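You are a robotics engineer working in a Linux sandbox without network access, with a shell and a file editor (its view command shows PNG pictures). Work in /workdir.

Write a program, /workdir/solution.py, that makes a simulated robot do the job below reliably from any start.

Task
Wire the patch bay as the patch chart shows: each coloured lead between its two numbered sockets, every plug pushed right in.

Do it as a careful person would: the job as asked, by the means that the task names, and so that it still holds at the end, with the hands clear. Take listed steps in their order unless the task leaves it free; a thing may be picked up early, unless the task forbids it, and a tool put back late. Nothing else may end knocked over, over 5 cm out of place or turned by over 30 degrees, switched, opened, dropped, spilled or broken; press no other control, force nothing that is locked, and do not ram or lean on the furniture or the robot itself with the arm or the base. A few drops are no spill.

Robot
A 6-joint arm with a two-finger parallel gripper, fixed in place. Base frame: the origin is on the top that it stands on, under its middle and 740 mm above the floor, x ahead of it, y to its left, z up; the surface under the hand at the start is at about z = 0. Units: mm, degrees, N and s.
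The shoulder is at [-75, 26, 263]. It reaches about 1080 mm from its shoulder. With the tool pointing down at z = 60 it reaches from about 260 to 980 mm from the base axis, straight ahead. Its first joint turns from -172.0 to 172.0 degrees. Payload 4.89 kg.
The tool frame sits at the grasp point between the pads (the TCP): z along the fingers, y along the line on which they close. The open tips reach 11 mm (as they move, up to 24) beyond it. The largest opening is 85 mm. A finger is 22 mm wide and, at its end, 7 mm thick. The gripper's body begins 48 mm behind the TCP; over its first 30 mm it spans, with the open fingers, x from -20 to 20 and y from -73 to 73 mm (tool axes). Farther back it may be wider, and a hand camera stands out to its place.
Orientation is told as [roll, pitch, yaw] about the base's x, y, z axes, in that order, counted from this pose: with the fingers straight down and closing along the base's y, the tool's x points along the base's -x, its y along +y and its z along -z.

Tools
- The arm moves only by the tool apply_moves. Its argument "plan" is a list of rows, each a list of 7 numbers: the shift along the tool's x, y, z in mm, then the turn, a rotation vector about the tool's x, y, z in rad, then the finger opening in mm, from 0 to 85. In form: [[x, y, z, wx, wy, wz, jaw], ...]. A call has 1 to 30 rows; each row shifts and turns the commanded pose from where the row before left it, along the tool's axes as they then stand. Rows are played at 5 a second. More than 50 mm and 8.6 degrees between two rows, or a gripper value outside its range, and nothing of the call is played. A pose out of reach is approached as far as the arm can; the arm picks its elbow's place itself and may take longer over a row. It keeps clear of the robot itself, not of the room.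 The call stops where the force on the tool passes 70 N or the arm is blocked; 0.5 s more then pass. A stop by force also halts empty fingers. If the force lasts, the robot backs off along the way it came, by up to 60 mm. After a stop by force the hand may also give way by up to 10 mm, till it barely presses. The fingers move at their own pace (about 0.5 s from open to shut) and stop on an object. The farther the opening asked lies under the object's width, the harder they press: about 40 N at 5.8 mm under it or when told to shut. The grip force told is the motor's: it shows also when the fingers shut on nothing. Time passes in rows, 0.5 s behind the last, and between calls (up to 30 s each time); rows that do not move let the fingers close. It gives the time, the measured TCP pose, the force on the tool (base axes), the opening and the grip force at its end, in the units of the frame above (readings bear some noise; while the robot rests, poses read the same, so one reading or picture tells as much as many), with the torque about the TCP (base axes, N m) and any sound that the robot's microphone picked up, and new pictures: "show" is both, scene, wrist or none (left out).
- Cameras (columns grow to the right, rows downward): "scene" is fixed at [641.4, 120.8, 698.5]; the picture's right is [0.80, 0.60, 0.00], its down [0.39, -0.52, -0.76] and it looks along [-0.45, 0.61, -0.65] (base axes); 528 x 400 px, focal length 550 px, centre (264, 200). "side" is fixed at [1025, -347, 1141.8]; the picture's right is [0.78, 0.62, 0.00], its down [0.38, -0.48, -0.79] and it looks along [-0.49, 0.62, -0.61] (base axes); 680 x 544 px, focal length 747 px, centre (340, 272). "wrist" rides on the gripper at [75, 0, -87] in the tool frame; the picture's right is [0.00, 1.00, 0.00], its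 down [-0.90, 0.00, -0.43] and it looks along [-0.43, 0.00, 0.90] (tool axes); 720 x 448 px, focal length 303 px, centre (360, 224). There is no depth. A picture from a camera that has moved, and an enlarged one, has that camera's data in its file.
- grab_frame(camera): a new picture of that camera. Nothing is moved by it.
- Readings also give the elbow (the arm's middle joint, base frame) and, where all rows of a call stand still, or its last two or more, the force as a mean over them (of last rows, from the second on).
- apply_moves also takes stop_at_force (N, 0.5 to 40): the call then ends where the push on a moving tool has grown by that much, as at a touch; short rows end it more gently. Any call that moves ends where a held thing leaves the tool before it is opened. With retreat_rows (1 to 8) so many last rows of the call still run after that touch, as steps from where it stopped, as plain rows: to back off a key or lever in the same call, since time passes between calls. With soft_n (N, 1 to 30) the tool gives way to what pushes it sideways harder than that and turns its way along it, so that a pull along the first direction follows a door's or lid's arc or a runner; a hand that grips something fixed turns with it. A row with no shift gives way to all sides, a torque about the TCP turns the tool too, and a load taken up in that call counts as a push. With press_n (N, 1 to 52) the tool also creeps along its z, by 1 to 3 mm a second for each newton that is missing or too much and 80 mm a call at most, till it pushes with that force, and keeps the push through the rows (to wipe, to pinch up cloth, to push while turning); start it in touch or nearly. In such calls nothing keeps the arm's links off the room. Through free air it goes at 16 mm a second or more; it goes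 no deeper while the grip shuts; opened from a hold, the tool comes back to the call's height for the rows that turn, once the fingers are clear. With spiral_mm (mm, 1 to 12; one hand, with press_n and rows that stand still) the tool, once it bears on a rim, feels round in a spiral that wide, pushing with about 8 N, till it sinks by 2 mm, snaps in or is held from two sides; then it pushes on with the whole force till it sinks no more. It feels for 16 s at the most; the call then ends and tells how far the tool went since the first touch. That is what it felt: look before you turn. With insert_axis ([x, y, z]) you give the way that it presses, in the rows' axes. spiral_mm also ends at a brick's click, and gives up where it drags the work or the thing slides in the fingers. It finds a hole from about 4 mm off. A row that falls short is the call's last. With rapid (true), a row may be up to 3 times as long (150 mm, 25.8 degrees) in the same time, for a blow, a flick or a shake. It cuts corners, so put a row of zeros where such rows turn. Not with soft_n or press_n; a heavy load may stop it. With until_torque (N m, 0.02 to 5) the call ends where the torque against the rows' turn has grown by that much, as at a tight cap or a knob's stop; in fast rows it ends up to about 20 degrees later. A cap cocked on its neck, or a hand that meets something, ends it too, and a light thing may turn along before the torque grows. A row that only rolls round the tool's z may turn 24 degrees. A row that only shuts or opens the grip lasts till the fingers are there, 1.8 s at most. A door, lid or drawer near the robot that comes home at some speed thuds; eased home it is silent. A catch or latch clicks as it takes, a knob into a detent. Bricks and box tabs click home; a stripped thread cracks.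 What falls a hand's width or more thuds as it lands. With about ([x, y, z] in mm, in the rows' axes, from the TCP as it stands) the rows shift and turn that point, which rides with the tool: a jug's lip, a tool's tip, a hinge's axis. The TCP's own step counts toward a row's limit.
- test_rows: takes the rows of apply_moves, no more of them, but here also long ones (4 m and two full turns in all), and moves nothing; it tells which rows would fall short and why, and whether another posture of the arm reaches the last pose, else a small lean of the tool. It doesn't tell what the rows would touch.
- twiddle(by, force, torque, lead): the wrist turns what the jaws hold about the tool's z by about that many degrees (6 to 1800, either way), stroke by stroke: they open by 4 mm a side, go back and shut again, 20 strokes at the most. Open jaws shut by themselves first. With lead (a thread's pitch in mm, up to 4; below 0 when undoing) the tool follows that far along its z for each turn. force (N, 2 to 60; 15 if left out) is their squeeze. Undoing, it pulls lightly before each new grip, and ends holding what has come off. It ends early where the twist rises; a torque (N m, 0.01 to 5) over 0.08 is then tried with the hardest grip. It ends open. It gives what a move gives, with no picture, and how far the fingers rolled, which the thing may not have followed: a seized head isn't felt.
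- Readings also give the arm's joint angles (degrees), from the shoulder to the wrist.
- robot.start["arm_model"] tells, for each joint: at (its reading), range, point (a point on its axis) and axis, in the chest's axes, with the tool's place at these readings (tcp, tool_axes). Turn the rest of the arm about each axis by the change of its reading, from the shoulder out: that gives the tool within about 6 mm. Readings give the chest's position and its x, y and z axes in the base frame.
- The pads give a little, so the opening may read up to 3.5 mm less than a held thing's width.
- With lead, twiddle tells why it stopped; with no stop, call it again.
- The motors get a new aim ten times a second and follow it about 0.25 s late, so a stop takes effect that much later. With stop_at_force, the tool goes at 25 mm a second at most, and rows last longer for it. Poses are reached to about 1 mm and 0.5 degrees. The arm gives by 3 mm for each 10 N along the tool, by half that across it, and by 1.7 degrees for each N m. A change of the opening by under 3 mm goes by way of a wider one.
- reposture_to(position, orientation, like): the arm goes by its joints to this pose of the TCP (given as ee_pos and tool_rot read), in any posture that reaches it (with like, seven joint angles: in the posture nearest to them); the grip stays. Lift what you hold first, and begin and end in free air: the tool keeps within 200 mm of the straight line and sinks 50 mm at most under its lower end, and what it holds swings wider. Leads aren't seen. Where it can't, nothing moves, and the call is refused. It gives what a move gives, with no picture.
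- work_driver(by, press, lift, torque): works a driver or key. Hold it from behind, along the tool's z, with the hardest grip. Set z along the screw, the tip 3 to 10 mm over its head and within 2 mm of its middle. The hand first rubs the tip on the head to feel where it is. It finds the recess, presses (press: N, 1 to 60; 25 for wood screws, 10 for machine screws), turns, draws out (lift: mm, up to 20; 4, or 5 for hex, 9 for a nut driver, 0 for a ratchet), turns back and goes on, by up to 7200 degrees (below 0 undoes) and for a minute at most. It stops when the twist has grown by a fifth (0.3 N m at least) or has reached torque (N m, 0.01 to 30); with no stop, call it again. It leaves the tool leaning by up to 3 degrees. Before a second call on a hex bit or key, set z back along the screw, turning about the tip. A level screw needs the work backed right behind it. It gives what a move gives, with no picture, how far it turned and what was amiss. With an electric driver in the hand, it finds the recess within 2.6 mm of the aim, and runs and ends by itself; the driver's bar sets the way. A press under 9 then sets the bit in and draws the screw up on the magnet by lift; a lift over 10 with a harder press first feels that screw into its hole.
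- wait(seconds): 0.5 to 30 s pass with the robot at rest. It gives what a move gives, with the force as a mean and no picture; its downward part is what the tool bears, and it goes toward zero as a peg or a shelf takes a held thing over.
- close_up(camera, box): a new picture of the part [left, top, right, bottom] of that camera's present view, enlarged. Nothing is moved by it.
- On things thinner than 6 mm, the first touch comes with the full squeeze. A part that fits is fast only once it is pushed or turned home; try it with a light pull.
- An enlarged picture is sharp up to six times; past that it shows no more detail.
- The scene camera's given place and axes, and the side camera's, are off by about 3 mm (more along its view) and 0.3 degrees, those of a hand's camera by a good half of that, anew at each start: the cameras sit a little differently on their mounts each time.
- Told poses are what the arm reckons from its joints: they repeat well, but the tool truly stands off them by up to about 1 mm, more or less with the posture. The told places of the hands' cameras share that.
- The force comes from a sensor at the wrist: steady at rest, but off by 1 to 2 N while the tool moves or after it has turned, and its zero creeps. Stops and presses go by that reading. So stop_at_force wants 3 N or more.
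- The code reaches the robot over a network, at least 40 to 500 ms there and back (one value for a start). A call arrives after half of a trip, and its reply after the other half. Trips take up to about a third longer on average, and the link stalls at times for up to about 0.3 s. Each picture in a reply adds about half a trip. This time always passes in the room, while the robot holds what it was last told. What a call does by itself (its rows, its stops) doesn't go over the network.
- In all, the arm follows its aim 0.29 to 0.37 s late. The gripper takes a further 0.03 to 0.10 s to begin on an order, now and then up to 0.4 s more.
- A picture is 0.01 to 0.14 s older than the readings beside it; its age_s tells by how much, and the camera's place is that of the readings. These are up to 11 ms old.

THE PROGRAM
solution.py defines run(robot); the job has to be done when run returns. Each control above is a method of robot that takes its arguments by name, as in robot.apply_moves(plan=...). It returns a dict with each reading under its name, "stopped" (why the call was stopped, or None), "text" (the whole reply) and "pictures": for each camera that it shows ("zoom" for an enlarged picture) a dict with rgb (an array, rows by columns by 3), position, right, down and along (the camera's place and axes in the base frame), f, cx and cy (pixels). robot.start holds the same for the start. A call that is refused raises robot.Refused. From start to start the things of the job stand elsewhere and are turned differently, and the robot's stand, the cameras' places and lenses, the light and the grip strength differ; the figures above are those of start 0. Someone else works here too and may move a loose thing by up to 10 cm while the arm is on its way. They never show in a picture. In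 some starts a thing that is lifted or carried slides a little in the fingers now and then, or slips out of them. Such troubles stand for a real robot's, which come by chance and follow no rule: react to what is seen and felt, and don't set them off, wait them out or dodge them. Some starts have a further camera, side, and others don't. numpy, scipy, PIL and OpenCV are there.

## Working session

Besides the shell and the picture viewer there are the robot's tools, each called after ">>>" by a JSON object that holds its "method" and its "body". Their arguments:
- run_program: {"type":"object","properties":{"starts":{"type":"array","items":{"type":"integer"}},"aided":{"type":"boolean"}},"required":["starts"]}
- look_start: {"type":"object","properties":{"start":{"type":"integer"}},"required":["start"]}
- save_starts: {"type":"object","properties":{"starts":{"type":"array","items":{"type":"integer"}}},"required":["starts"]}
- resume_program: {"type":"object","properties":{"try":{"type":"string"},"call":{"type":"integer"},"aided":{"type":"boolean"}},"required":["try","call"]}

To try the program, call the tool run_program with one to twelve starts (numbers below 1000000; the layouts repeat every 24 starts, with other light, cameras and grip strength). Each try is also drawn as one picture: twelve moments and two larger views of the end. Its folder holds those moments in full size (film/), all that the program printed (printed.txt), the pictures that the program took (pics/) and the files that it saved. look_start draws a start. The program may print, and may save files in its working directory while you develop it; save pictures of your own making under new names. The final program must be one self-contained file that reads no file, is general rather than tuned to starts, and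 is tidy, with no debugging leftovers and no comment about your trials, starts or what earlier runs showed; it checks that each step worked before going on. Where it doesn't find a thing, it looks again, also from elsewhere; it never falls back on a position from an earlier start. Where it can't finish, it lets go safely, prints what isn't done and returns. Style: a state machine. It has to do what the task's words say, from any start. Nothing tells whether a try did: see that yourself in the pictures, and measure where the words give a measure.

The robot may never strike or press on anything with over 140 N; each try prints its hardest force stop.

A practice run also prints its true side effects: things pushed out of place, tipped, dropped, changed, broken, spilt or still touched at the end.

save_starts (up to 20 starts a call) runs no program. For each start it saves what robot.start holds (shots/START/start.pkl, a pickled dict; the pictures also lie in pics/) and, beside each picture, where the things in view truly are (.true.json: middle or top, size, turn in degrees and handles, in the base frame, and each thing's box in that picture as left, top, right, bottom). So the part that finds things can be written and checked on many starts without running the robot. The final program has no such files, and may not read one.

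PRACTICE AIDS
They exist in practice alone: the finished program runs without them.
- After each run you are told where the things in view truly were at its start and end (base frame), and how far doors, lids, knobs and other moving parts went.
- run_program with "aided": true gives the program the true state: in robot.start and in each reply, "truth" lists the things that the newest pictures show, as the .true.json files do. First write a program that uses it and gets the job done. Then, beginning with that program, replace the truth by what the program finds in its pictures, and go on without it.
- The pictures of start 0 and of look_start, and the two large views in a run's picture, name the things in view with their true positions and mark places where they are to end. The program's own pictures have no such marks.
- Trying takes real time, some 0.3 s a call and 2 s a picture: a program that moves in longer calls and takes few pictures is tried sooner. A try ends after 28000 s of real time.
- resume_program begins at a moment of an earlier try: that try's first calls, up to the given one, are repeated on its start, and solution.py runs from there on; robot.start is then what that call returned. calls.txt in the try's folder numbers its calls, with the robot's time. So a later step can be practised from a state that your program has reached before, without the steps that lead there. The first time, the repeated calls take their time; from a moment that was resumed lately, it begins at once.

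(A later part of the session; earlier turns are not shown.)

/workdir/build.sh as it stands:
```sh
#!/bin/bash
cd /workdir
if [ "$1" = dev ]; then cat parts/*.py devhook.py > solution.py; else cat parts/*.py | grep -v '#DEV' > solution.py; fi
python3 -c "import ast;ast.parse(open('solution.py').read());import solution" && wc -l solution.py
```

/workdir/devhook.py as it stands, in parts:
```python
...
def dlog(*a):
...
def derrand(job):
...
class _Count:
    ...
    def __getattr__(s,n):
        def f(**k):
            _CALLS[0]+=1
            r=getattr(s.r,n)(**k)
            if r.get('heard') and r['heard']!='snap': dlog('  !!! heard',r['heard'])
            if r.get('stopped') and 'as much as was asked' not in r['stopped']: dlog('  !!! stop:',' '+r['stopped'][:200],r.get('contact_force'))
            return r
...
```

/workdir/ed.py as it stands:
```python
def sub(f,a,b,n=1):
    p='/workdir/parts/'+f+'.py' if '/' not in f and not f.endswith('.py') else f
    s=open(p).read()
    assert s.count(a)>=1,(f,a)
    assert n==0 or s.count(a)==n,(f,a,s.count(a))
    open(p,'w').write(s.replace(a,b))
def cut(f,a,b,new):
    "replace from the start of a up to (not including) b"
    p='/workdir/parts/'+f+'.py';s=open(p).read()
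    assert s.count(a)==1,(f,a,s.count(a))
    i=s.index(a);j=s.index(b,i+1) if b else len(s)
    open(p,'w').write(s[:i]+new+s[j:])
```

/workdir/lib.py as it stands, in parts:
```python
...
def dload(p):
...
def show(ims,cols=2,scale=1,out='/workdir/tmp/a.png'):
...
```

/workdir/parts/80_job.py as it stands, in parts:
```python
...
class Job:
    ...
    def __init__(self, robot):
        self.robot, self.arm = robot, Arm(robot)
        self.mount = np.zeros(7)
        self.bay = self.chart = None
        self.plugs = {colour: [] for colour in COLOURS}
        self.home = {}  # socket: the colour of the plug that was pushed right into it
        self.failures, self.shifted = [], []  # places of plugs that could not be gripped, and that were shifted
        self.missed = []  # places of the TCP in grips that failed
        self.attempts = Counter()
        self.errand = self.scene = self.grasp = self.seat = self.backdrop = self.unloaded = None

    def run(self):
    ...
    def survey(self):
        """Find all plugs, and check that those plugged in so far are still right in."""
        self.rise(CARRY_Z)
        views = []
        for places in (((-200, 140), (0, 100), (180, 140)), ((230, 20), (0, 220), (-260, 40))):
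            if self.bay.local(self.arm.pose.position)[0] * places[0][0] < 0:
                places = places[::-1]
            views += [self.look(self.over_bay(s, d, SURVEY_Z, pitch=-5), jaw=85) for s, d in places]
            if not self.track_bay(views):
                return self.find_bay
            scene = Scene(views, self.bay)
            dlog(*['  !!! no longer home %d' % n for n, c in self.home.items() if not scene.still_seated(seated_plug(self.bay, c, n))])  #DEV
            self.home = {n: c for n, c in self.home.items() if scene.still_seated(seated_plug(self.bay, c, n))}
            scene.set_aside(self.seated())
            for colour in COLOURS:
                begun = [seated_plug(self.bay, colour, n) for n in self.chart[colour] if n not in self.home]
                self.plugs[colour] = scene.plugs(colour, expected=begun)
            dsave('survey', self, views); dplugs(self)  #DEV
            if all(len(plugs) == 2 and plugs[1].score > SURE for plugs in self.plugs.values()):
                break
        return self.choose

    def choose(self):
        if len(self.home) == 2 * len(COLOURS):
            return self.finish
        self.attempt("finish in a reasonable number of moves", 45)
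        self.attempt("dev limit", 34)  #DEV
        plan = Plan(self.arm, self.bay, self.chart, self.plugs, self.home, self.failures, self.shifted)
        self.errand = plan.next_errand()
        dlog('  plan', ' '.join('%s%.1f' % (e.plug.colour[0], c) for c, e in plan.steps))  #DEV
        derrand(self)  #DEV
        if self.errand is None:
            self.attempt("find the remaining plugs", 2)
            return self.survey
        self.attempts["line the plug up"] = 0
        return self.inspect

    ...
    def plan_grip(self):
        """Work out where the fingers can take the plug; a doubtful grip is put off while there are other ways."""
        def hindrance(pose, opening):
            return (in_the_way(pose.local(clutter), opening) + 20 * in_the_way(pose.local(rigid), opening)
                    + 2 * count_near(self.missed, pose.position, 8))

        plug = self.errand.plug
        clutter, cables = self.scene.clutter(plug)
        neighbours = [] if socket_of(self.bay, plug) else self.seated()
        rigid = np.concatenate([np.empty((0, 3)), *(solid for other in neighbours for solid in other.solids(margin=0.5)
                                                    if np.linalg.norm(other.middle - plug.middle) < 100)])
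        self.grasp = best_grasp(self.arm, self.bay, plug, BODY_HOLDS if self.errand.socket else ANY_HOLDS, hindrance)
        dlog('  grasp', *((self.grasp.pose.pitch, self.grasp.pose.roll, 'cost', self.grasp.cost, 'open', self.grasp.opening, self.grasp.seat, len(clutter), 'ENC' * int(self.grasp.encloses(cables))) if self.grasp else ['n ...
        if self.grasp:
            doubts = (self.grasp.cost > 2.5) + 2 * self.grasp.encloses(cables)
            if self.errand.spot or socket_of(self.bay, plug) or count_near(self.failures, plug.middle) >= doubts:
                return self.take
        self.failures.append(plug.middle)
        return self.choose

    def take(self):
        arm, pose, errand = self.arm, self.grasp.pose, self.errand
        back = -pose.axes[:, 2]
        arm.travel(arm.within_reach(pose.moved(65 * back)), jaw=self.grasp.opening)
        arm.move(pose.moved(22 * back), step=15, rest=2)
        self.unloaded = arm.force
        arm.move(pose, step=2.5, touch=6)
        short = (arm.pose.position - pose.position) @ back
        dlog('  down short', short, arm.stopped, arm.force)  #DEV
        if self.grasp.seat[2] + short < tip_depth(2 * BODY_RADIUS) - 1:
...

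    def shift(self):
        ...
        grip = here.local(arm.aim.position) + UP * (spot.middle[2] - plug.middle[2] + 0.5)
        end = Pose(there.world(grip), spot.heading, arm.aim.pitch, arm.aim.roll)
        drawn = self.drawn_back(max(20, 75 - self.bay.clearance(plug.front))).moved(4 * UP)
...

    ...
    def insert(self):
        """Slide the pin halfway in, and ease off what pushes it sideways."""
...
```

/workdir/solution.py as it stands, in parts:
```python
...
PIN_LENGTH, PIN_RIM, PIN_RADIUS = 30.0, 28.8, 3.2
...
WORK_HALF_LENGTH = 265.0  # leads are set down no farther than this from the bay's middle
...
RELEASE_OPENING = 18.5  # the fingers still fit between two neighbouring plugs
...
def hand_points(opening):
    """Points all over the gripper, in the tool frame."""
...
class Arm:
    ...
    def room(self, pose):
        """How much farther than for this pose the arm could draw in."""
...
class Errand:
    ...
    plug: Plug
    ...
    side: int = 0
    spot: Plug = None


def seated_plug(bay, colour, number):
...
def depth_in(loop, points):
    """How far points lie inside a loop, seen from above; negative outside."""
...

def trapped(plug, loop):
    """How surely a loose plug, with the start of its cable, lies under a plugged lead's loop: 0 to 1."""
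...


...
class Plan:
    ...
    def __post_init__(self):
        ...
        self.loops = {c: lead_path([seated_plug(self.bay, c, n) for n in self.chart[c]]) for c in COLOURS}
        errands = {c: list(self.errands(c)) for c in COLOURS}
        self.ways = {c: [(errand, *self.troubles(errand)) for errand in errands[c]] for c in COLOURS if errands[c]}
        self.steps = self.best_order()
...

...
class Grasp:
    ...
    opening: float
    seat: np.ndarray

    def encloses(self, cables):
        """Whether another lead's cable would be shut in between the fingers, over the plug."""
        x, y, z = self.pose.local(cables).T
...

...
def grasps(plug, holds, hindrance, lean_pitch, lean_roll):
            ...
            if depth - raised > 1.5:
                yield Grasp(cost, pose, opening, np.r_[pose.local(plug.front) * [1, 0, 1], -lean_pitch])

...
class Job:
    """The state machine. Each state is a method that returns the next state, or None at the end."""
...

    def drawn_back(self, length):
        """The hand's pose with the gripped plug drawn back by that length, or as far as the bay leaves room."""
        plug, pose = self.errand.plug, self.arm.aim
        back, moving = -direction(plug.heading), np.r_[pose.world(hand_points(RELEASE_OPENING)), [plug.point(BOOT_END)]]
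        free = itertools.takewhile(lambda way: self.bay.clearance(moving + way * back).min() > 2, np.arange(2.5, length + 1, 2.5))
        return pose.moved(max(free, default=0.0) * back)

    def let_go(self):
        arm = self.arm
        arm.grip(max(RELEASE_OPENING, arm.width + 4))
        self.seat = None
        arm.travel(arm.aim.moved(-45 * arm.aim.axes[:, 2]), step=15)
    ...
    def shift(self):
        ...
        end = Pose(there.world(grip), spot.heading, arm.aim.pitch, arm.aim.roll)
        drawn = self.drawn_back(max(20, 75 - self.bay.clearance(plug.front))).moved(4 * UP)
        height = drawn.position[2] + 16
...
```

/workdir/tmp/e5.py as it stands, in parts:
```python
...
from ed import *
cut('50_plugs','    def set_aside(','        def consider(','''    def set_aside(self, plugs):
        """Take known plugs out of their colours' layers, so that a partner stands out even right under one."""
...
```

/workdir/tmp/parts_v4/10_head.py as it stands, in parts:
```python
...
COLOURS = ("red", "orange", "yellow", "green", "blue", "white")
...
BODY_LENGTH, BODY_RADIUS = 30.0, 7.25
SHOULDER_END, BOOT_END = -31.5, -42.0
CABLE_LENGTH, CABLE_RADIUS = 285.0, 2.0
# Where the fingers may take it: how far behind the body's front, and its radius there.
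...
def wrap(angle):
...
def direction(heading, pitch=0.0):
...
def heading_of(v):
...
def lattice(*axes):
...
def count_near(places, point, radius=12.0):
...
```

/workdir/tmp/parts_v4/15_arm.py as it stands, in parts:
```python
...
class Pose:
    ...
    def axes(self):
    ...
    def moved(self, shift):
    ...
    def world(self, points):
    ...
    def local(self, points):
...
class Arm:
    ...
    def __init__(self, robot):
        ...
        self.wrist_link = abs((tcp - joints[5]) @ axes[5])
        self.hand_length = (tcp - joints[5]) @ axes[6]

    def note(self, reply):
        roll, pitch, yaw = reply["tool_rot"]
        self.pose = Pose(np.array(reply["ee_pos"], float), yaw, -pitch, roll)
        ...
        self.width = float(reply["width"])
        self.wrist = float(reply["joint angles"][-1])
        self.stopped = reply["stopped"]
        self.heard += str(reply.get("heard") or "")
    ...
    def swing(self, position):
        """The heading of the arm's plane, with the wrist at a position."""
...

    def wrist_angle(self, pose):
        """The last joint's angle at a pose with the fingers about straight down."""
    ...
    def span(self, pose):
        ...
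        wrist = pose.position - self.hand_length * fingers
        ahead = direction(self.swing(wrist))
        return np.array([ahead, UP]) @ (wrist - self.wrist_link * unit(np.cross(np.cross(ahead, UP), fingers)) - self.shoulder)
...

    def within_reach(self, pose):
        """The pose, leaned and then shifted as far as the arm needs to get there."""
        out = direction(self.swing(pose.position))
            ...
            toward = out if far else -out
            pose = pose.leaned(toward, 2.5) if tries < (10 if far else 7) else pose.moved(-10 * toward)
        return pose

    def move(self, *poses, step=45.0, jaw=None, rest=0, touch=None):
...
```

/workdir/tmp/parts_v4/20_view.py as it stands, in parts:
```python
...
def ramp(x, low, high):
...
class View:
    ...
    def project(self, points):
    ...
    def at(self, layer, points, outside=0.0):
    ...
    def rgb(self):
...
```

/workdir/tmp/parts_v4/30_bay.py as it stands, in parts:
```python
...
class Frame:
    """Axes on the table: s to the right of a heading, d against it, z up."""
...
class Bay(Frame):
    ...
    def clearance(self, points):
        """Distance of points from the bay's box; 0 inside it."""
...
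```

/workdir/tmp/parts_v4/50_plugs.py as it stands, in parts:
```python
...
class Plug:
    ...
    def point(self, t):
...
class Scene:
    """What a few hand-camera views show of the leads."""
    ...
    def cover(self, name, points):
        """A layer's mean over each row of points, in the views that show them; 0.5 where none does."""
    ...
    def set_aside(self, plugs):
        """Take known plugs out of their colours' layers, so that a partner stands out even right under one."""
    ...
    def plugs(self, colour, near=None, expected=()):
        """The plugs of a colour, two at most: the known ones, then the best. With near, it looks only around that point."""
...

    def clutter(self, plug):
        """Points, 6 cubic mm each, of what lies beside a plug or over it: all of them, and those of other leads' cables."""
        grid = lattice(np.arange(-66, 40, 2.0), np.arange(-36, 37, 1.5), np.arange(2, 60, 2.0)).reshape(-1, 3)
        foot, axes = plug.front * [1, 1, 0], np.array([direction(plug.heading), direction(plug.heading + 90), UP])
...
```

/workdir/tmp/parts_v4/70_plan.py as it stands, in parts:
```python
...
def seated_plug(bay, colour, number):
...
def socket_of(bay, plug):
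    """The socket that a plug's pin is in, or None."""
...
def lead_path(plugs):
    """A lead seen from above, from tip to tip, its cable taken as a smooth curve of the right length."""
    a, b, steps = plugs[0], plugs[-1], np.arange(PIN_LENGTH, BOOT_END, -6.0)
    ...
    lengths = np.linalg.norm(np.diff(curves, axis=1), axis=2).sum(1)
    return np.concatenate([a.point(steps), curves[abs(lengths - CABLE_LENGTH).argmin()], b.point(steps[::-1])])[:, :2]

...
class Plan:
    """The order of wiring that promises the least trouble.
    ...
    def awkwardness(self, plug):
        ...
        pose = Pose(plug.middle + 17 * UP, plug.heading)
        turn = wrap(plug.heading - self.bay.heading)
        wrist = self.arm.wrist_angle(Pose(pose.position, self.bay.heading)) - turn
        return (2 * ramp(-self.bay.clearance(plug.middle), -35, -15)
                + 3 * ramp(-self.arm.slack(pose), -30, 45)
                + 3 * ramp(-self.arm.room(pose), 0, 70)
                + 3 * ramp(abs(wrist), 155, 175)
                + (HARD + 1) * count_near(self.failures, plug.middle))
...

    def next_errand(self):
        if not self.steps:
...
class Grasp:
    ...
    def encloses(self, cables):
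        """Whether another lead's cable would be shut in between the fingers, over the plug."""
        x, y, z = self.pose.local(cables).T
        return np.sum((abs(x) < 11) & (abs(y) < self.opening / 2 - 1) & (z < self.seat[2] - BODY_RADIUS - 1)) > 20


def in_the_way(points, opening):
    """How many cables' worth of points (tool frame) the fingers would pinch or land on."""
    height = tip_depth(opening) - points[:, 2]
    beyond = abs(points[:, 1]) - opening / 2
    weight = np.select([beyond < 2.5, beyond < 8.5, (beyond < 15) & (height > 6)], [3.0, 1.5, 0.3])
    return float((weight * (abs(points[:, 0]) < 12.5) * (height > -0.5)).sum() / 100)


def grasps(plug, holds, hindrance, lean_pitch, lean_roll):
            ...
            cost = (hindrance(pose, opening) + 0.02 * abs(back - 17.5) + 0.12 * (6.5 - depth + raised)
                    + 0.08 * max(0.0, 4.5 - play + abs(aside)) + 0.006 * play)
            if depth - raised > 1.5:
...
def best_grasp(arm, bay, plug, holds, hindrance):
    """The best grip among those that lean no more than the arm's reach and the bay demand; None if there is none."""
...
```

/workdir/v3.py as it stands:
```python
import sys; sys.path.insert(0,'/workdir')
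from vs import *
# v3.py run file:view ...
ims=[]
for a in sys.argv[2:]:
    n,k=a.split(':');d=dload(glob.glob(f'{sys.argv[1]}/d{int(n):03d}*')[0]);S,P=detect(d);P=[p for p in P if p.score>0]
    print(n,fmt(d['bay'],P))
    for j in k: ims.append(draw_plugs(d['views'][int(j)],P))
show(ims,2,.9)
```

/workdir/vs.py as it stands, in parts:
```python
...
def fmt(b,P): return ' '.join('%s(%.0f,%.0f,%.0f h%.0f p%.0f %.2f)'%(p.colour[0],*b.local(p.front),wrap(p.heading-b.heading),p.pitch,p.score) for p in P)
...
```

```bash
cd /workdir && cat > tmp/e2.py <<'EOF'
import sys; sys.path.insert(0,'/workdir')
from ed import *
# --- the last joint's limit
sub('15_arm','''        self.hand_length = (tcp - joints[5]) @ axes[6]
''','''        self.hand_length = (tcp - joints[5]) @ axes[6]
        self.wrist_limit = min(map(abs, model["range"][-1])) - 7
        self.wrist_zero = robot.start["joint angles"][-1] - self.swing(self.wrist_place(self.pose)) + self.pose.heading
''')
sub('15_arm','''        self.wrist = float(reply["joint angles"][-1])
''','')
cut('15_arm','''    def wrist_angle(self, pose):''','''        ahead = direction(self.swing(wrist))''','''    def wrist_place(self, pose):
        return pose.position - self.hand_length * pose.axes[:, 2]

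    def wrist_angle(self, pose):
        """The last joint's angle at a pose with the fingers about straight down."""
        return wrap(self.wrist_zero + self.swing(self.wrist_place(pose)) - pose.heading)

    def overwind(self, pose, heading):
        """How far past its limit the last joint would go in turning the short way from a heading to a pose."""
        return abs(self.wrist_angle(replace(pose, heading=heading)) - wrap(pose.heading - heading)) - self.wrist_limit

    def span(self, pose):
        """From shoulder to wrist at a pose, in the arm's plane: ahead and up."""
        fingers, wrist = pose.axes[:, 2], self.wrist_place(pose)
''')
sub('15_arm','''    def within_reach(self, pose):
        """The pose, leaned and then shifted as far as the arm needs to get there."""''','''    def within_turn(self, pose):
        wrist = self.wrist_angle(pose)
        return replace(pose, heading=pose.heading + wrist - np.clip(wrist, -self.wrist_limit, self.wrist_limit))

    def within_reach(self, pose):
        """The pose, leaned, shifted and turned as far as the arm needs to get there."""''')
sub('15_arm','''pose.moved(-10 * toward)
        return pose
''','''pose.moved(-10 * toward)
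        return self.within_turn(pose)
''')
sub('70_plan','''        turn = wrap(plug.heading - self.bay.heading)
        wrist = self.arm.wrist_angle(Pose(pose.position, self.bay.heading)) - turn
''','')
sub('70_plan','''3 * ramp(abs(wrist), 155, 175)''','''7 * ramp(self.arm.overwind(pose, self.bay.heading), -10, 20)''')
sub('70_plan','''BODY_RADIUS - 1)) > 20
''','''BODY_RADIUS - 1)) > 20

    def suited(self, arm, bay, errand):
        """The grip as the last joint allows it: a little askew, or, just to shift a plug, with the hand turned round."""
        pose = self.pose
        if errand.spot and arm.overwind(pose, bay.heading) > -15:
            return replace(self, pose=Pose(pose.position, pose.heading + 180, -pose.pitch, -pose.roll))
        askew = arm.within_turn(pose)
        return replace(self, pose=askew, opening=self.opening + 0.4 * abs(askew.heading - pose.heading))
''')
sub('70_plan','''+ 0.006 * play)''','''+ 0.006 * play + 0.001 * abs(aside))''')
sub('80_job','''            doubts = (self.grasp.cost > 2.5) + 2 * self.grasp.encloses(cables)
''','''            twists_lead = self.errand.throw is None and self.arm.overwind(self.grasp.pose, self.bay.heading) > 11
            doubts = (self.grasp.cost > 2.5) + 2 * (twists_lead or self.grasp.encloses(cables))
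''')
sub('80_job','''    def take(self):
        arm, pose, errand = self.arm, self.grasp.pose, self.errand
''','''    def take(self):
        self.grasp = self.grasp.suited(self.arm, self.bay, self.errand)
        arm, pose, errand = self.arm, self.grasp.pose, self.errand
''')
sub('80_job','''end = Pose(there.world(grip), spot.heading, arm.aim.pitch, arm.aim.roll)''','''end = Pose(there.world(grip), arm.aim.heading + spot.heading - plug.heading, arm.aim.pitch, arm.aim.roll)''')
sub('50_plugs','np.arange(-66, 40, 2.0)','np.arange(-90, 36, 2.0)')
# --- fetching by the cable
sub('50_plugs','''    def clutter(self, plug):''','''    def follow_cable(self, plug, step):
        """Points a step apart along a plug's cable, from its boot on: the smooth path that shows most of its colour."""
        paths, headings, scores = plug.point(BOOT_END)[None, None], np.array([plug.heading + 180]), np.zeros(1)
        for _ in range(int(CABLE_LENGTH / step)):
            parent, turn, climb = lattice(np.arange(len(paths)), np.arange(-4, 5), np.arange(-2, 3)).reshape(-1, 3).T
            headings = headings[parent] + 0.8 * step * turn
            ends = paths[parent, -1] + step * direction(headings, 10.0 * climb).T
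            scores = scores[parent] + self.cover(plug.colour, ends[:, None]) - 0.01 * (turn ** 2 + climb ** 2) - (ends[:, 2] < 0)
            ranked = np.argsort(-scores)
            _, distinct = np.unique(np.c_[ends // 2, headings // 10][ranked], axis=0, return_index=True)
            best = ranked[np.sort(distinct)[:250]]
            paths, headings, scores = np.hstack([paths[parent[best]], ends[best, None]]), headings[best], scores[best]
        return paths[0]

    def bare_stretch(self, plug):
        """Where a plug's cable lies free toward its far end: the other plug, were the cable straight from there on,
        and the way to that plug's front. None if there is no such place."""
        step, options = 6.0, []
        path = self.follow_cable(plug, step)
        shown = self.cover(plug.colour, path[:, None])
        fingers = lattice(np.arange(-14, 15, 4.0), np.r_[-24:-8:2, 10:26:2], [3, 18]).reshape(-1, 3)
        for k in range(len(path) // 2, len(path) - 2):
            heading, rest = heading_of(path[k + 2] - path[k - 2]), CABLE_LENGTH - BOOT_END - k * step
            frame = Frame(*path[k, :2], heading + 90)
            if shown[k - 2:k + 3].min() > 0.55 and shown[:k].mean() > 0.6 and path[k, 2] < 25:
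                cost = (30 * self.cover("any", frame.world(fingers)) + 0.01 * rest
                        + 3 * ramp(self.bay.local(path[k])[1], 220, 260) + 3 * ramp(-self.bay.clearance(path[k]), -50, -25))
                options.append((cost, Plug(plug.colour, frame.world([rest, 0, BODY_RADIUS]), heading, 0.0), rest))
        return min(options, key=lambda option: option[0])[1:] if options else None

    def clutter(self, plug):''')
sub('70_plan','''    def next_errand(self):''','''    def astray(self):
        """The begun leads whose free plug was not found, or could not be gripped time and again."""
        return [c for c in COLOURS if sum(n in self.home for n in self.chart[c]) == 1
                and all(count_near(self.failures, p.middle) > 2 and not socket_of(self.bay, p) for p in self.loose[c])]

    def next_errand(self):''')
sub('80_job','''                break
        return self.choose
''','''                break
        self.overview = scene
        return self.choose
''')
sub('80_job','''        plan = Plan(self.arm, self.bay, self.chart, self.plugs, self.home, self.failures, self.shifted)
        self.errand = plan.next_errand()
''','''        plan = self.plan = Plan(self.arm, self.bay, self.chart, self.plugs, self.home, self.failures, self.shifted)
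        self.stray = next((colour for colour in plan.astray() if self.attempts[colour] < 4), None)
        if self.stray:
            return self.fetch
        self.errand = plan.next_errand()
''')
sub('80_job','''        self.errand = self.scene = self.grasp = self.seat = self.backdrop = self.unloaded = None
''','''        self.overview = self.plan = self.stray = self.errand = None
        self.scene = self.grasp = self.seat = self.backdrop = self.unloaded = None
''')
sub('80_job','''    def take(self):''','''    def fetch(self):
        """A begun lead's free plug cannot be had where it is: prepare to draw it to a better place by its cable."""
        colour = self.stray
        self.attempts[colour] += 1
        anchor = self.plugs[colour][0]
        stretch = self.overview.bare_stretch(anchor)
        if stretch is None:
            return self.survey
        plug, rest = stretch
        shifts = replace(self.plan, plugs={**self.plugs, colour: [anchor, plug]}).shifts(colour)
        _, self.errand = min(shifts, key=lambda option: option[0], default=(0, None))
        self.grasp = best_grasp(self.arm, self.bay, plug, ((rest, CABLE_RADIUS),), lambda pose, opening: -opening)
        dlog('  !!! fetch', colour, rest); derrand(self)  #DEV
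        return self.take if self.errand and self.grasp else self.survey

    def take(self):''')
sub('/workdir/devhook.py','''            if r.get('heard')''','''            if n=='apply_moves':
                import re
                m=re.search(r'[^.\\n]*(short|reach|limit)[^\\n]*',r.get('text',''))
                if m: dlog('  !!! txt',' '+m.group(0)[:200])
            if r.get('heard')''')
EOF
python3 tmp/e2.py && ./build.sh dev && cat > tf.py <<'EOF'
from vs import *
ims=[]
for f in sys.argv[1:]:
    d=dload(f);b=d['bay'];H=d['home'];S=Scene(d['views'],b);S.set_aside([seated_plug(b,c,n) for n,c in H.items()])
    for n,c in H.items():
        if list(H.values()).count(c)>1: continue
        a=seated_plug(b,c,n);t=time.time();st=S.bare_stretch(a);t=time.time()-t;path=S.follow_cable(a,6.)
        P=S.plugs(c)[1:]
        print(f[5:],'%.1fs'%t,fmt(b,P),'end err',[np.round(np.linalg.norm(path[-1]-p.point(BOOT_END))) for p in P],st and (fmt(b,st[:1]),st[1]))
        v=max(d['views'],key=lambda v:v.at(v.clear,path).sum());im=np.ascontiguousarray(v.rgb.astype(np.uint8))
        for u in v.project(path): cv2.circle(im,(int(u[0]),int(u[1])),1,(255,0,255),-1)
        if st: u=v.project(st[0].point(-st[1]));cv2.circle(im,(int(u[0]),int(u[1])),9,(0,255,255),1)
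        ims.append(im)
show(ims[:6],2,.75)
EOF
grep -B1 -E 'o\([-0-9]*,(2[5-9]|3[0-9])[0-9]' runs/018_start23/log.txt | grep saved | head -3; grep -B1 MISSING runs/018_start23/log.txt | grep saved | head; python3 tf.py runs/019_start53/d045_survey.pkl runs/019_start53/d008_survey.pkl runs/019_start53/d034_survey.pkl runs/019_start53/d024_survey.pkl
```

```text
1780 solution.py
  saved d057_survey
  saved d058_close
  saved d060_survey
  saved d056_survey
  saved d059_survey
  saved d062_survey
  saved d065_survey
  saved d066_survey
  saved d070_survey
  saved d071_survey
  saved d076_survey
  saved d077_survey
  saved d079_survey
019_start53/d045_survey.pkl 1.4s o(-119,112,8 h62 p2 0.71) end err [np.float64(21.0)] ('o(-101,116,7 h60 p0 0.00)', 81.0)
019_start53/d008_survey.pkl 1.3s w(82,53,7 h29 p1 0.84) end err [np.float64(21.0)] ('w(47,114,7 h60 p0 0.00)', 141.0)
019_start53/d034_survey.pkl 1.7s b(-6,180,7 h-84 p-0 0.98) end err [np.float64(19.0)] ('b(-21,188,7 h-86 p0 0.00)', 129.0)
019_start53/d024_survey.pkl 1.3s y(23,188,8 h-87 p1 0.98) end err [np.float64(18.0)] ('y(8,190,7 h-89 p0 0.00)', 57.0)
```

```bash
cd /workdir && python3 tf.py runs/019_start53/d045_survey.pkl runs/018_start23/d0{56,57,62,70}_survey.pkl  runs/019_start53/d008_survey.pkl
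```

```text
019_start53/d045_survey.pkl 1.2s o(-119,112,8 h62 p2 0.71) end err [np.float64(21.0)] ('o(-101,116,7 h60 p0 0.00)', 81.0)
018_start23/d056_survey.pkl 1.3s  end err [] ('o(49,358,7 h-162 p0 0.00)', 147.0)
018_start23/d057_survey.pkl 1.6s o(28,340,-4 h-175 p-7 0.72) end err [np.float64(18.0)] ('o(53,357,7 h-161 p0 0.00)', 147.0)
018_start23/d062_survey.pkl 1.3s  end err [] ('o(49,358,7 h-162 p0 0.00)', 147.0)
018_start23/d070_survey.pkl 1.4s  end err [] ('o(1,365,7 h-180 p0 0.00)', 177.0)
019_start53/d008_survey.pkl 1.4s w(82,53,7 h29 p1 0.84) end err [np.float64(21.0)] ('w(47,114,7 h60 p0 0.00)', 141.0)
```

View /workdir/tmp/a.png

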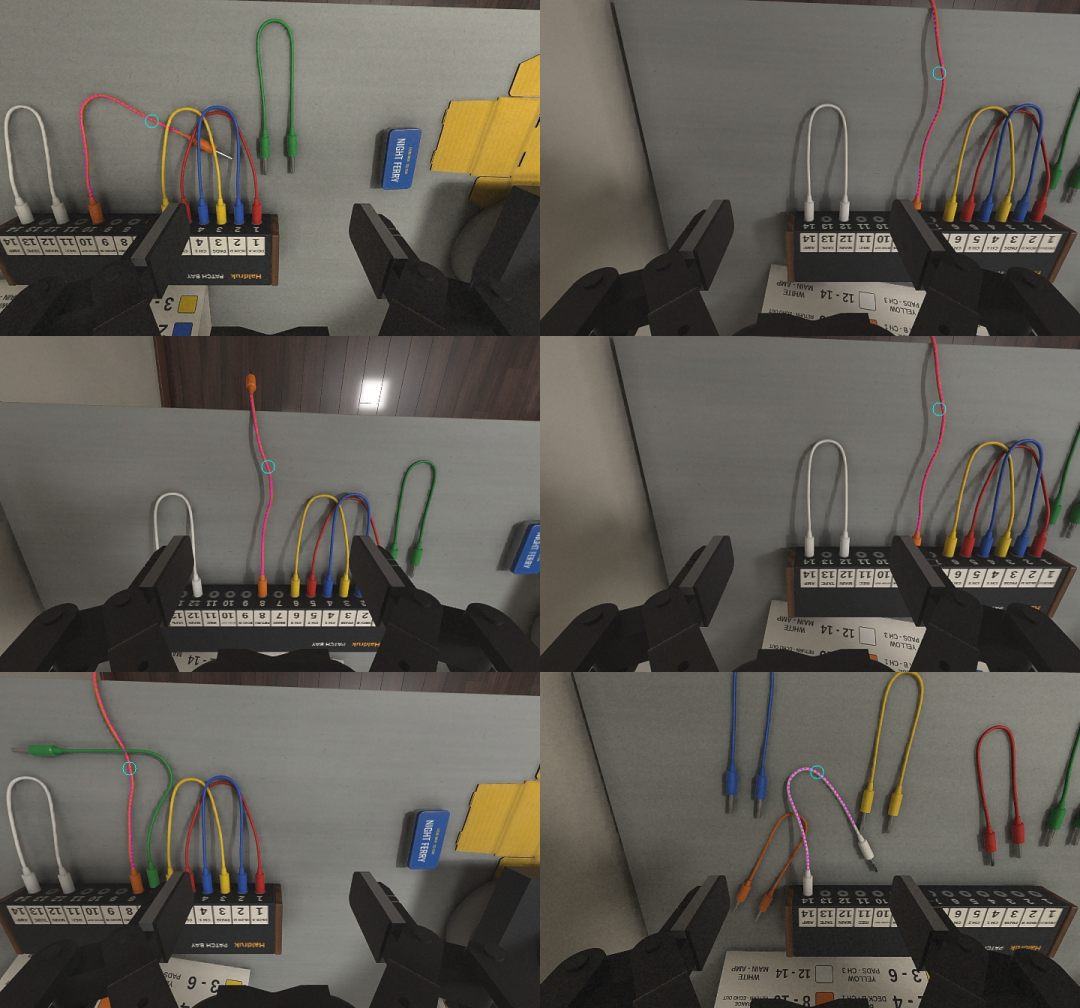

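```bash
cd /workdir && cat > tmp/t1.py <<'EOF'
import sys; sys.path.insert(0,'/workdir')
from vs import *
d=dload('runs/019_start53/d045_survey.pkl');b=d['bay'];S=Scene(d['views'],b)
for c in ('white','yellow','blue','red'):
    P=[seated_plug(b,c,n) for n in d['chart'][c]];p=S.follow_cable(P[0],6.);L=lead_path(P)
    print(c,np.linalg.norm(p[-1]-P[1].point(BOOT_END)),b.local(p)[:,1].max(),b.local(np.c_[L,0*L[:,0]])[:,1].max())
EOF
python3 tmp/t1.py; grep -A3 'saved d056' runs/018_start23/log.txt | cut -c1-100
```

```text
white 19.439802965261897 175.4753586853521 179.44273219491876
yellow 20.436940798526155 172.54834548468753 166.9479383590171
blue 19.70068559204364 175.7064787734229 179.4427321949188
red 20.993973639235392 166.99617554410926 160.70054144106624
  saved d056_survey
   r1:0.0 r5:0.0 o8:-0.0 y3:0.0 y6:0.0 g(-253,48 h-0) g(-212,46 h0 0.74) b2:0.0 b4:0.0 w14:-0.0 w12:
  track 1.0 [ 0.1 -0.   0. ] 0.02
```

```bash
cd /workdir && cat > tmp/e3.py <<'EOF'
import sys; sys.path.insert(0,'/workdir')
from ed import *
sub('10_head','CABLE_LENGTH, CABLE_RADIUS = 285.0','CABLE_LENGTH, CABLE_RADIUS = 300.0')
sub('70_plan','abs(lengths - CABLE_LENGTH)','abs(lengths - 0.95 * CABLE_LENGTH)')
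sub('70_plan','a smooth curve of the right length','a smooth curve of about its length')
EOF
python3 tmp/e3.py && ./build.sh dev; grep -B8 'saved d056' runs/018_start23/log.txt | grep call=
```

```text
1780 solution.py
PUSH t=983 cpu=109 call=501
RELEASE t=988 cpu=109 call=503
SURVEY t=990 cpu=109 call=506
```

>>> {"method": "resume_program", "body": {"try": "019_start53", "call": 363}}

```text
start 53: the program ran to its end; ended at 1687 s after 709 calls; force stops 0; side effects: none; picture: runs/020_start53/film.png
truly, at the start (base frame, mm): green patch lead middle [278.0, 446.0, 3.0]; green patch plug middle [171.0, 417.0, 7.0], turned 94.0 degrees; green patch plug middle [168.0, 459.0, 7.0], turned 94.0 degrees; red patch lead middle [238.0, 566.0, 3.0]; red patch plug middle [145.0, 506.0, 7.0], turned 112.0 degrees; red patch plug middle [129.0, 545.0, 7.0], turned 112.0 degrees; white patch lead middle [263.0, 644.0, 3.0]; white patch plug middle [163.0, 597.0, 7.0], turned 104.0 degrees; white patch plug middle [152.0, 638.0, 7.0], turned 104.0 degrees; yellow patch lead middle [294.0, 720.0, 3.0]; yellow patch plug middle [184.0, 708.0, 7.0], turned 85.0 degrees; yellow patch plug middle [187.0, 750.0, 7.0], turned 85.0 degrees; orange patch lead middle [114.0, 880.0, 3.0]; orange patch plug middle [8.0, 911.0, 7.0], turned 63.0 degrees; orange patch plug middle [27.0, 948.0, 7.0], turned 63.0 degrees; blue patch lead middle [315.0, 912.0, 3.0]
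truly, at the end (base frame, mm): green patch lead middle [169.0, 664.0, 21.0]; green patch plug middle [61.0, 637.0, 30.0], turned 91.0 degrees; green patch plug middle [60.0, 693.0, 30.0], turned 91.0 degrees; red patch lead middle [169.0, 527.0, 16.0]; red patch plug middle [65.0, 469.0, 30.0], turned 91.0 degrees; red patch plug middle [63.0, 581.0, 30.0], turned 91.0 degrees; white patch lead middle [166.0, 808.0, 16.0]; white patch plug middle [59.0, 777.0, 30.0], turned 91.0 degrees; white patch plug middle [58.0, 833.0, 30.0], turned 91.0 degrees; yellow patch lead middle [159.0, 599.0, 21.0]; yellow patch plug middle [64.0, 525.0, 30.0], turned 91.0 degrees; yellow patch plug middle [62.0, 609.0, 30.0], turned 91.0 degrees; orange patch lead middle [167.0, 684.0, 17.0]; orange patch plug middle [62.0, 665.0, 30.0], turned 90.0 degrees; orange patch plug middle [60.0, 722.0, 30.0], turned 92.0 degrees; blue patch lead middle [172.0, 529.0, 22.0]
All leads are plugged in as the chart shows.
```

```bash
cd /workdir; python3 lg.py runs/020_start53 | cut -c1-200
```

```text
== runs/020_start53
 FB
c24 r(-182,1,30 h0) 1 d005 G0.6 P9.4 P11.7 P13.5
c47 r(-70,0,30 h0) 5 d007 G1.0 P9.3 P13. P15.2
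c70 o(70,1,30 h0) 10 d009 P9.8 P11.8 P15.4 P18.9
c94 o(70,0,30 h-0) 10 d011 P6. P9.9 P14.
c117 w(126,1,30 h-1) 12 d013 P6.7 P10.4 P14.1
c140 w(182,0,31 h-0) 14 d015 P9.6 P10.3 P13.1
c163 o(-116,109 h65 0.73) 8 d017 G12.0 ENC
c172 o(-116,109 h65 0.73) shift(-4,35 h13) d018 G1.0 short5.45 W0.0
c193 o(-116,109 h65 0.73) shift(-4,35 h13) d020 G1.3 short5.45 W3.3 ! stop: stopped in row 5: the held thing left the tool; th
c215 o(-114,107 h66) shift(-4,35 h13) d022 G0.9 short3.55 W3.6
c238 b(-154,1,32 h0 p3) 2 d024 G0.8 P5.2 P8.3 P12.
c261 b(-99,1,31 h1) 4 d026 G0.9 P11.1 P15.9 P17.8
c284 o(-20,55 h1) 8 d028 G2.0 short4.69 ! put back 13.2 None
c313 o(-28,49 h5) 8 d031 G4.3
c319 o(-28,49 h5) shift(-4,35 h13) d032 G1.9 W5.7
c340 o(-25,50 h3) 8 d034 G3.5 short12.29
c358 o(-30,45 h6) shift(-4,35 h13) d036 G2.2 W4.8
c379 o(-25,49 h-1) 8 d038 G4.2 short6.79
c397 ! fetch orange 132.0 o(-100,87 h50) shift(-4,35 h13) W3.9
c413 ! fetch orange 132.0 o(-82,72 h42) shift(-4,35 h13) W3.6
c428 ! fetch orange 126.0 o(-76,70 h40) shift(-4,35 h13) W3.9
c443 ! fetch orange 66.0 o(-34,47 h11) shift(-4,35 h13) W5.7
c458 o(-25,51 h2) 8 d044 G5.3 short18.79
c476 o(-28,48 h2) shift(-4,35 h13) d046 G2.1 W5.7
c497 o(-24,51 h-3) 8 d048 G5.4 short7.59
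c515 o(-26,49 h1) shift(-4,35 h13) d050 G2.0 W6.0
c536 o(-24,52 h-3) 8 d052 G5.9 ! stop: stopped in row 5: the held thing left the tool; th ! put back 0.0 stopped in row 5: the held thing left the t
c556 o(-56,60,28 h22 p16) 8 d054 G0.5(16,0) snap
c591 y(-126,1,30 h0) 3 d058 G0.9 P9.5 P12.4 P17.1
c614 y(-42,1,31 h-1) 6 d060 G0.6 P10.9 P14.3 P17.5
c637 g(-236,106 h2 p3) 7 T4>(121,208 h-92) d062 snap
c674 g(121,181 h-81) 9 d066 snap
c709 END t=1683 cpu=154
```

>>> {"method": "resume_program", "body": {"try": "018_start23", "call": 512, "aided": false}}

```text
start 23: the program ran to its end; ended at 1534 s after 465 calls; force stops 0; side effects: none; picture: runs/021_start23/film.png
truly, at the start (base frame, mm): green patch lead middle [237.0, 418.0, 3.0]; green patch plug middle [130.0, 391.0, 7.0], turned 93.0 degrees; green patch plug middle [127.0, 433.0, 7.0], turned 93.0 degrees; red patch lead middle [334.0, 522.0, 3.0]; red patch plug middle [225.0, 501.0, 7.0], turned 90.0 degrees; red patch plug middle [225.0, 543.0, 7.0], turned 90.0 degrees; white patch lead middle [263.0, 604.0, 3.0]; white patch plug middle [156.0, 575.0, 7.0], turned 94.0 degrees; white patch plug middle [153.0, 617.0, 7.0], turned 94.0 degrees; yellow patch lead middle [256.0, 671.0, 3.0]; yellow patch plug middle [146.0, 656.0, 7.0], turned 87.0 degrees; yellow patch plug middle [148.0, 698.0, 7.0], turned 87.0 degrees; orange patch lead middle [298.0, 793.0, 3.0]; orange patch plug middle [192.0, 761.0, 7.0], turned 96.0 degrees; orange patch plug middle [187.0, 802.0, 7.0], turned 96.0 degrees; blue patch lead middle [269.0, 896.0, 3.0]
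truly, at the end (base frame, mm): green patch lead middle [182.0, 660.0, 18.0]; green patch plug middle [75.0, 629.0, 30.0], turned 92.0 degrees; green patch plug middle [73.0, 685.0, 30.0], turned 92.0 degrees; red patch lead middle [184.0, 521.0, 16.0]; red patch plug middle [80.0, 461.0, 30.0], turned 92.0 degrees; red patch plug middle [77.0, 573.0, 30.0], turned 92.0 degrees; white patch lead middle [177.0, 802.0, 18.0]; white patch plug middle [70.0, 769.0, 30.0], turned 92.0 degrees; white patch plug middle [68.0, 825.0, 30.0], turned 92.0 degrees; yellow patch lead middle [184.0, 563.0, 17.0]; yellow patch plug middle [79.0, 517.0, 30.0], turned 92.0 degrees; yellow patch plug middle [76.0, 601.0, 30.0], turned 92.0 degrees; orange patch lead middle [180.0, 688.0, 15.0]; orange patch plug middle [74.0, 657.0, 30.0], turned 91.0 degrees; orange patch plug middle [72.0, 714.0, 30.0], turned 93.0 degrees; blue patch lead middle [187.0, 520.0, 20.0]
All leads are plugged in as the chart shows.
```

```bash
cd /workdir; python3 lg.py runs/021_start23 | grep -v ' P[0-9]' | cut -c1-200; python3 v3.py runs/020_start53 31:02 38:2 52:2 > /dev/null
```

```text
== runs/021_start23
 FB M
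c117 o(29,340,-2 h-174 p-3 0.72) 10 d015 M
c309 o(28,339,-4 h-174 p-6 0.73) shift(149,208 h-92) d036 G0.6(-13,0) W0.0 M
c334 o(28,339,-4 h-175 p-5 0.72) shift(149,208 h-92) d039 G0.6(-13,0) W4.1
c358 o(196,228 h-106) 10 d041 snap
c392 g(-254,48 h1) 7 T4>(121,208 h-92) d045 snap
c429 g(128,209 h-95) 9 d049 snap
c465 END t=1276 cpu=173
```

View /workdir/tmp/a.png

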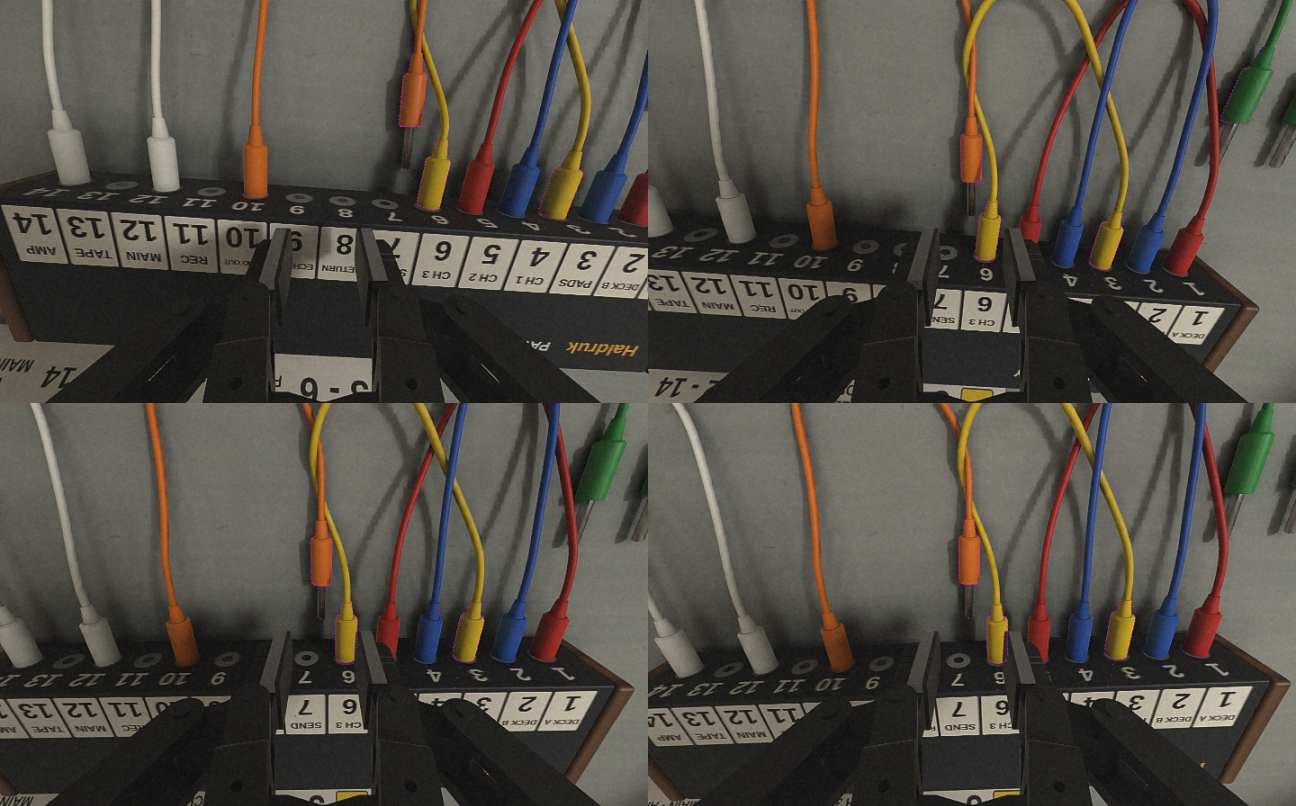

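```bash
cd /workdir && cat > tmp/e4.py <<'EOF'
import sys; sys.path.insert(0,'/workdir')
from ed import *
sub('50_plugs','''    def bare_stretch(self, plug):
        """Where a plug's cable lies free toward its far end: the other plug, were the cable straight from there on,
        and the way to that plug's front. None if there is no such place."""''','''    def bare_stretch(self, plug, loops):
        """A place toward the far end of a plug's cable where it lies free, or None.

        Gives the other plug as it would lie if the cable ran straight on from there, and the way to its front.
        """''')
sub('50_plugs','''+ 0.01 * rest
''','''+ 0.01 * rest + 3 * under(loops, path[k])
''')
sub('70_plan','''def trapped(plug, loop):''','''def under(loops, point):
    return any(depth_in(loop, [point])[0] > -10 for loop in loops)


def trapped(plug, loop):''')
sub('70_plan','''    spot: Plug = None
''','''    spot: Plug = None
    draw: float = 20.0  # how far it is drawn back before it is shifted
''')
sub('70_plan','''        errands = {c: list(self.errands(c)) for c in COLOURS}
''','''        self.wired_loops = [self.loops[c] for c in COLOURS if all(n in self.home for n in self.chart[c])]
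        errands = {c: list(self.errands(c)) for c in COLOURS}
''')
cut('70_plan','    def astray(self):','    def next_errand','''    def astray(self):
        """The begun leads whose free plug was not found, or cannot be gripped where it is."""
        def out_of_grasp(plug):
            badly_placed = under(self.wired_loops, plug.middle) or self.bay.local(plug.middle)[1] > 260
            return not socket_of(self.bay, plug) and count_near(self.failures, plug.middle) > (0 if badly_placed else 2)

        return [c for c in COLOURS if sum(n in self.home for n in self.chart[c]) == 1 and all(map(out_of_grasp, self.loose[c]))]

''')
sub('70_plan','''    seat: np.ndarray

''','''    seat: np.ndarray
    backward: np.ndarray  # level, along the lead and away from its pin

''')
sub('70_plan','''np.r_[pose.local(plug.front) * [1, 0, 1], -lean_pitch])''','''np.r_[pose.local(plug.front) * [1, 0, 1], -lean_pitch], -direction(plug.heading))''')
cut('80_job','    def drawn_back','    def let_go','''    def drawn_back(self, length):
        """The hand's pose with the gripped lead drawn back by that length, or as far as there is room."""
        def has_room(way):
            s = abs(self.bay.local(np.array([pose.position, pose.position + way * back]))[:, 0])
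            return self.bay.clearance(moving + way * back).min() > 2 and s[1] < max(WORK_HALF_LENGTH, s[0] + 25)

        pose, back = self.arm.aim, self.grasp.backward
        moving = np.r_[pose.world(hand_points(RELEASE_OPENING)), [self.errand.plug.point(BOOT_END)]]
        return pose.moved(max(itertools.takewhile(has_room, np.arange(2.5, length + 1, 2.5)), default=0.0) * back)

''')
cut('80_job','    def fetch','    def take','''    def fetch(self):
        """A begun lead's free plug cannot be had where it is: prepare to draw it out by its cable."""
        colour, loops = self.stray, self.plan.wired_loops
        self.attempts[colour] += 1
        anchor = self.plugs[colour][0]
        stretch = self.overview.bare_stretch(anchor, loops)
        if stretch is None:
            return self.survey
        straight_on, rest = stretch
        self.grasp = best_grasp(self.arm, self.bay, straight_on, ((rest, CABLE_RADIUS),), lambda pose, opening: -opening)
        plug = next((p for p in self.plan.loose[colour] if np.linalg.norm(p.front - straight_on.front) < rest), straight_on)
        shifts = replace(self.plan, plugs={**self.plugs, colour: [anchor, plug]}).shifts(colour)
        _, errand = min(shifts, key=lambda option: option[0], default=(0, None))
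        if not (errand and self.grasp):
            return self.survey
        self.errand = replace(errand, draw=next((w for w in range(80, 140, 10) if not under(loops, plug.point(PIN_LENGTH - w))), 140))
        dlog('  !!! fetch', colour, rest, self.errand.draw); derrand(self)  #DEV
        return self.take

''')
sub('80_job','self.drawn_back(max(20, 75','self.drawn_back(max(self.errand.draw, 75')
EOF
python3 tmp/e4.py && ./build.sh dev && cat >> solution.py <<'EOF'

# experiment: adopt seated plugs without pushing them again
_choose=Job.choose
def choose(self):
    if not self.attempts['adopt']:
        self.attempts['adopt']=1
        for c in COLOURS:
            for p in self.plugs[c]:
                n=socket_of(self.bay,p)
                if n: self.home[n]=c
        return self.survey
    return _choose(self)
Job.choose=choose
EOF
tail -13 solution.py > tmp/adopt.py
```

```text
1799 solution.py
```

>>> {"method": "resume_program", "body": {"try": "019_start53", "call": 363}}

```text
start 53: the program ran to its end; ended at 847 s after 160 calls; force stops 0; side effects: none; picture: runs/022_start53/film.png
truly, at the start (base frame, mm): green patch lead middle [278.0, 446.0, 3.0]; green patch plug middle [171.0, 417.0, 7.0], turned 94.0 degrees; green patch plug middle [168.0, 459.0, 7.0], turned 94.0 degrees; red patch lead middle [238.0, 566.0, 3.0]; red patch plug middle [145.0, 506.0, 7.0], turned 112.0 degrees; red patch plug middle [129.0, 545.0, 7.0], turned 112.0 degrees; white patch lead middle [263.0, 644.0, 3.0]; white patch plug middle [163.0, 597.0, 7.0], turned 104.0 degrees; white patch plug middle [152.0, 638.0, 7.0], turned 104.0 degrees; yellow patch lead middle [294.0, 720.0, 3.0]; yellow patch plug middle [184.0, 708.0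, 7.0], turned 85.0 degrees; yellow patch plug middle [187.0, 750.0, 7.0], turned 85.0 degrees; orange patch lead middle [114.0, 880.0, 3.0]; orange patch plug middle [8.0, 911.0, 7.0], turned 63.0 degrees; orange patch plug middle [27.0, 948.0, 7.0], turned 63.0 degrees; blue patch lead middle [315.0, 912.0, 3.0]
truly, at the end (base frame, mm): green patch lead middle [170.0, 666.0, 19.0]; green patch plug middle [62.0, 638.0, 30.0], turned 91.0 degrees; green patch plug middle [61.0, 694.0, 30.0], turned 91.0 degrees; red patch lead middle [169.0, 528.0, 16.0]; red patch plug middle [65.0, 470.0, 30.0], turned 91.0 degrees; red patch plug middle [63.0, 582.0, 30.0], turned 91.0 degrees; white patch lead middle [166.0, 808.0, 16.0]; white patch plug middle [59.0, 778.0, 30.0], turned 91.0 degrees; white patch plug middle [58.0, 834.0, 30.0], turned 91.0 degrees; yellow patch lead middle [170.0, 570.0, 18.0]; yellow patch plug middle [64.0, 526.0, 30.0], turned 91.0 degrees; yellow patch plug middle [62.0, 609.0, 30.0], turned 91.0 degrees; orange patch lead middle [168.0, 694.0, 16.0]; orange patch plug middle [61.0, 665.0, 30.0], turned 90.0 degrees; orange patch plug middle [61.0, 722.0, 30.0], turned 92.0 degrees; blue patch lead middle [172.0, 527.0, 19.0]
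All leads are plugged in as the chart shows.
```

>>> {"method": "resume_program", "body": {"try": "018_start23", "call": 512, "aided": false}}

```text
start 23: the program ran to its end; ended at 1143 s after 220 calls; force stops 0; side effects: none; picture: runs/023_start23/film.png
truly, at the start (base frame, mm): green patch lead middle [237.0, 418.0, 3.0]; green patch plug middle [130.0, 391.0, 7.0], turned 93.0 degrees; green patch plug middle [127.0, 433.0, 7.0], turned 93.0 degrees; red patch lead middle [334.0, 522.0, 3.0]; red patch plug middle [225.0, 501.0, 7.0], turned 90.0 degrees; red patch plug middle [225.0, 543.0, 7.0], turned 90.0 degrees; white patch lead middle [263.0, 604.0, 3.0]; white patch plug middle [156.0, 575.0, 7.0], turned 94.0 degrees; white patch plug middle [153.0, 617.0, 7.0], turned 94.0 degrees; yellow patch lead middle [256.0, 671.0, 3.0]; yellow patch plug middle [146.0, 656.0, 7.0], turned 87.0 degrees; yellow patch plug middle [148.0, 698.0, 7.0], turned 87.0 degrees; orange patch lead middle [298.0, 793.0, 3.0]; orange patch plug middle [192.0, 761.0, 7.0], turned 96.0 degrees; orange patch plug middle [187.0, 802.0, 7.0], turned 96.0 degrees; blue patch lead middle [269.0, 896.0, 3.0]
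truly, at the end (base frame, mm): green patch lead middle [182.0, 659.0, 19.0]; green patch plug middle [75.0, 629.0, 30.0], turned 92.0 degrees; green patch plug middle [73.0, 685.0, 30.0], turned 92.0 degrees; red patch lead middle [184.0, 520.0, 16.0]; red patch plug middle [81.0, 461.0, 30.0], turned 92.0 degrees; red patch plug middle [77.0, 573.0, 30.0], turned 92.0 degrees; white patch lead middle [177.0, 802.0, 17.0]; white patch plug middle [70.0, 769.0, 30.0], turned 92.0 degrees; white patch plug middle [69.0, 825.0, 30.0], turned 92.0 degrees; yellow patch lead middle [184.0, 562.0, 17.0]; yellow patch plug middle [79.0, 517.0, 30.0], turned 92.0 degrees; yellow patch plug middle [76.0, 601.0, 30.0], turned 92.0 degrees; orange patch lead middle [180.0, 692.0, 15.0]; orange patch plug middle [74.0, 657.0, 30.0], turned 91.0 degrees; orange patch plug middle [72.0, 714.0, 30.0], turned 93.0 degrees; blue patch lead middle [187.0, 519.0, 20.0]
All leads are plugged in as the chart shows.
```

```bash
cd /workdir; python3 lg.py runs/022* runs/023* | cut -c1-200
```

```text
== runs/022_start53
 FB
c24
c30 o(-119,112 h62 0.72) 8 d006 G12.2 ENC
c38 ! fetch orange 96.0 110 o(-119,112 h62 0.72) shift(-4,35 h13) W3.9
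c55 o(-9,38 h17) 8 d008 snap
c89 g(-237,105 h3) 7 T4>(121,208 h-92) d012 snap
c126 g(125,182 h-79) 9 d016 snap
c160 END t=228 cpu=26
== runs/023_start23
 FB M M
c30 M
c42 o(28,339,-5 h-175 p-7 0.72) 10 d008 G0.6(-13,0) W0.0 M
c67 o(28,339,-5 h-175 p-8 0.72) 10 d011 G0.9(-15,0) W0.0 M M
c92 ! fetch orange 162.0 80 o(51,372 h-162) shift(149,208 h-92) W3.2
c115 o(25,317,10 h-153) 10 d016 G0.5(-9,0) snap
c149 g(-254,48 h1) 7 T4>(121,208 h-92) d020 snap
c186 g(122,183 h-79 p-5) 9 d024 snap
c220 END t=288 cpu=55
```

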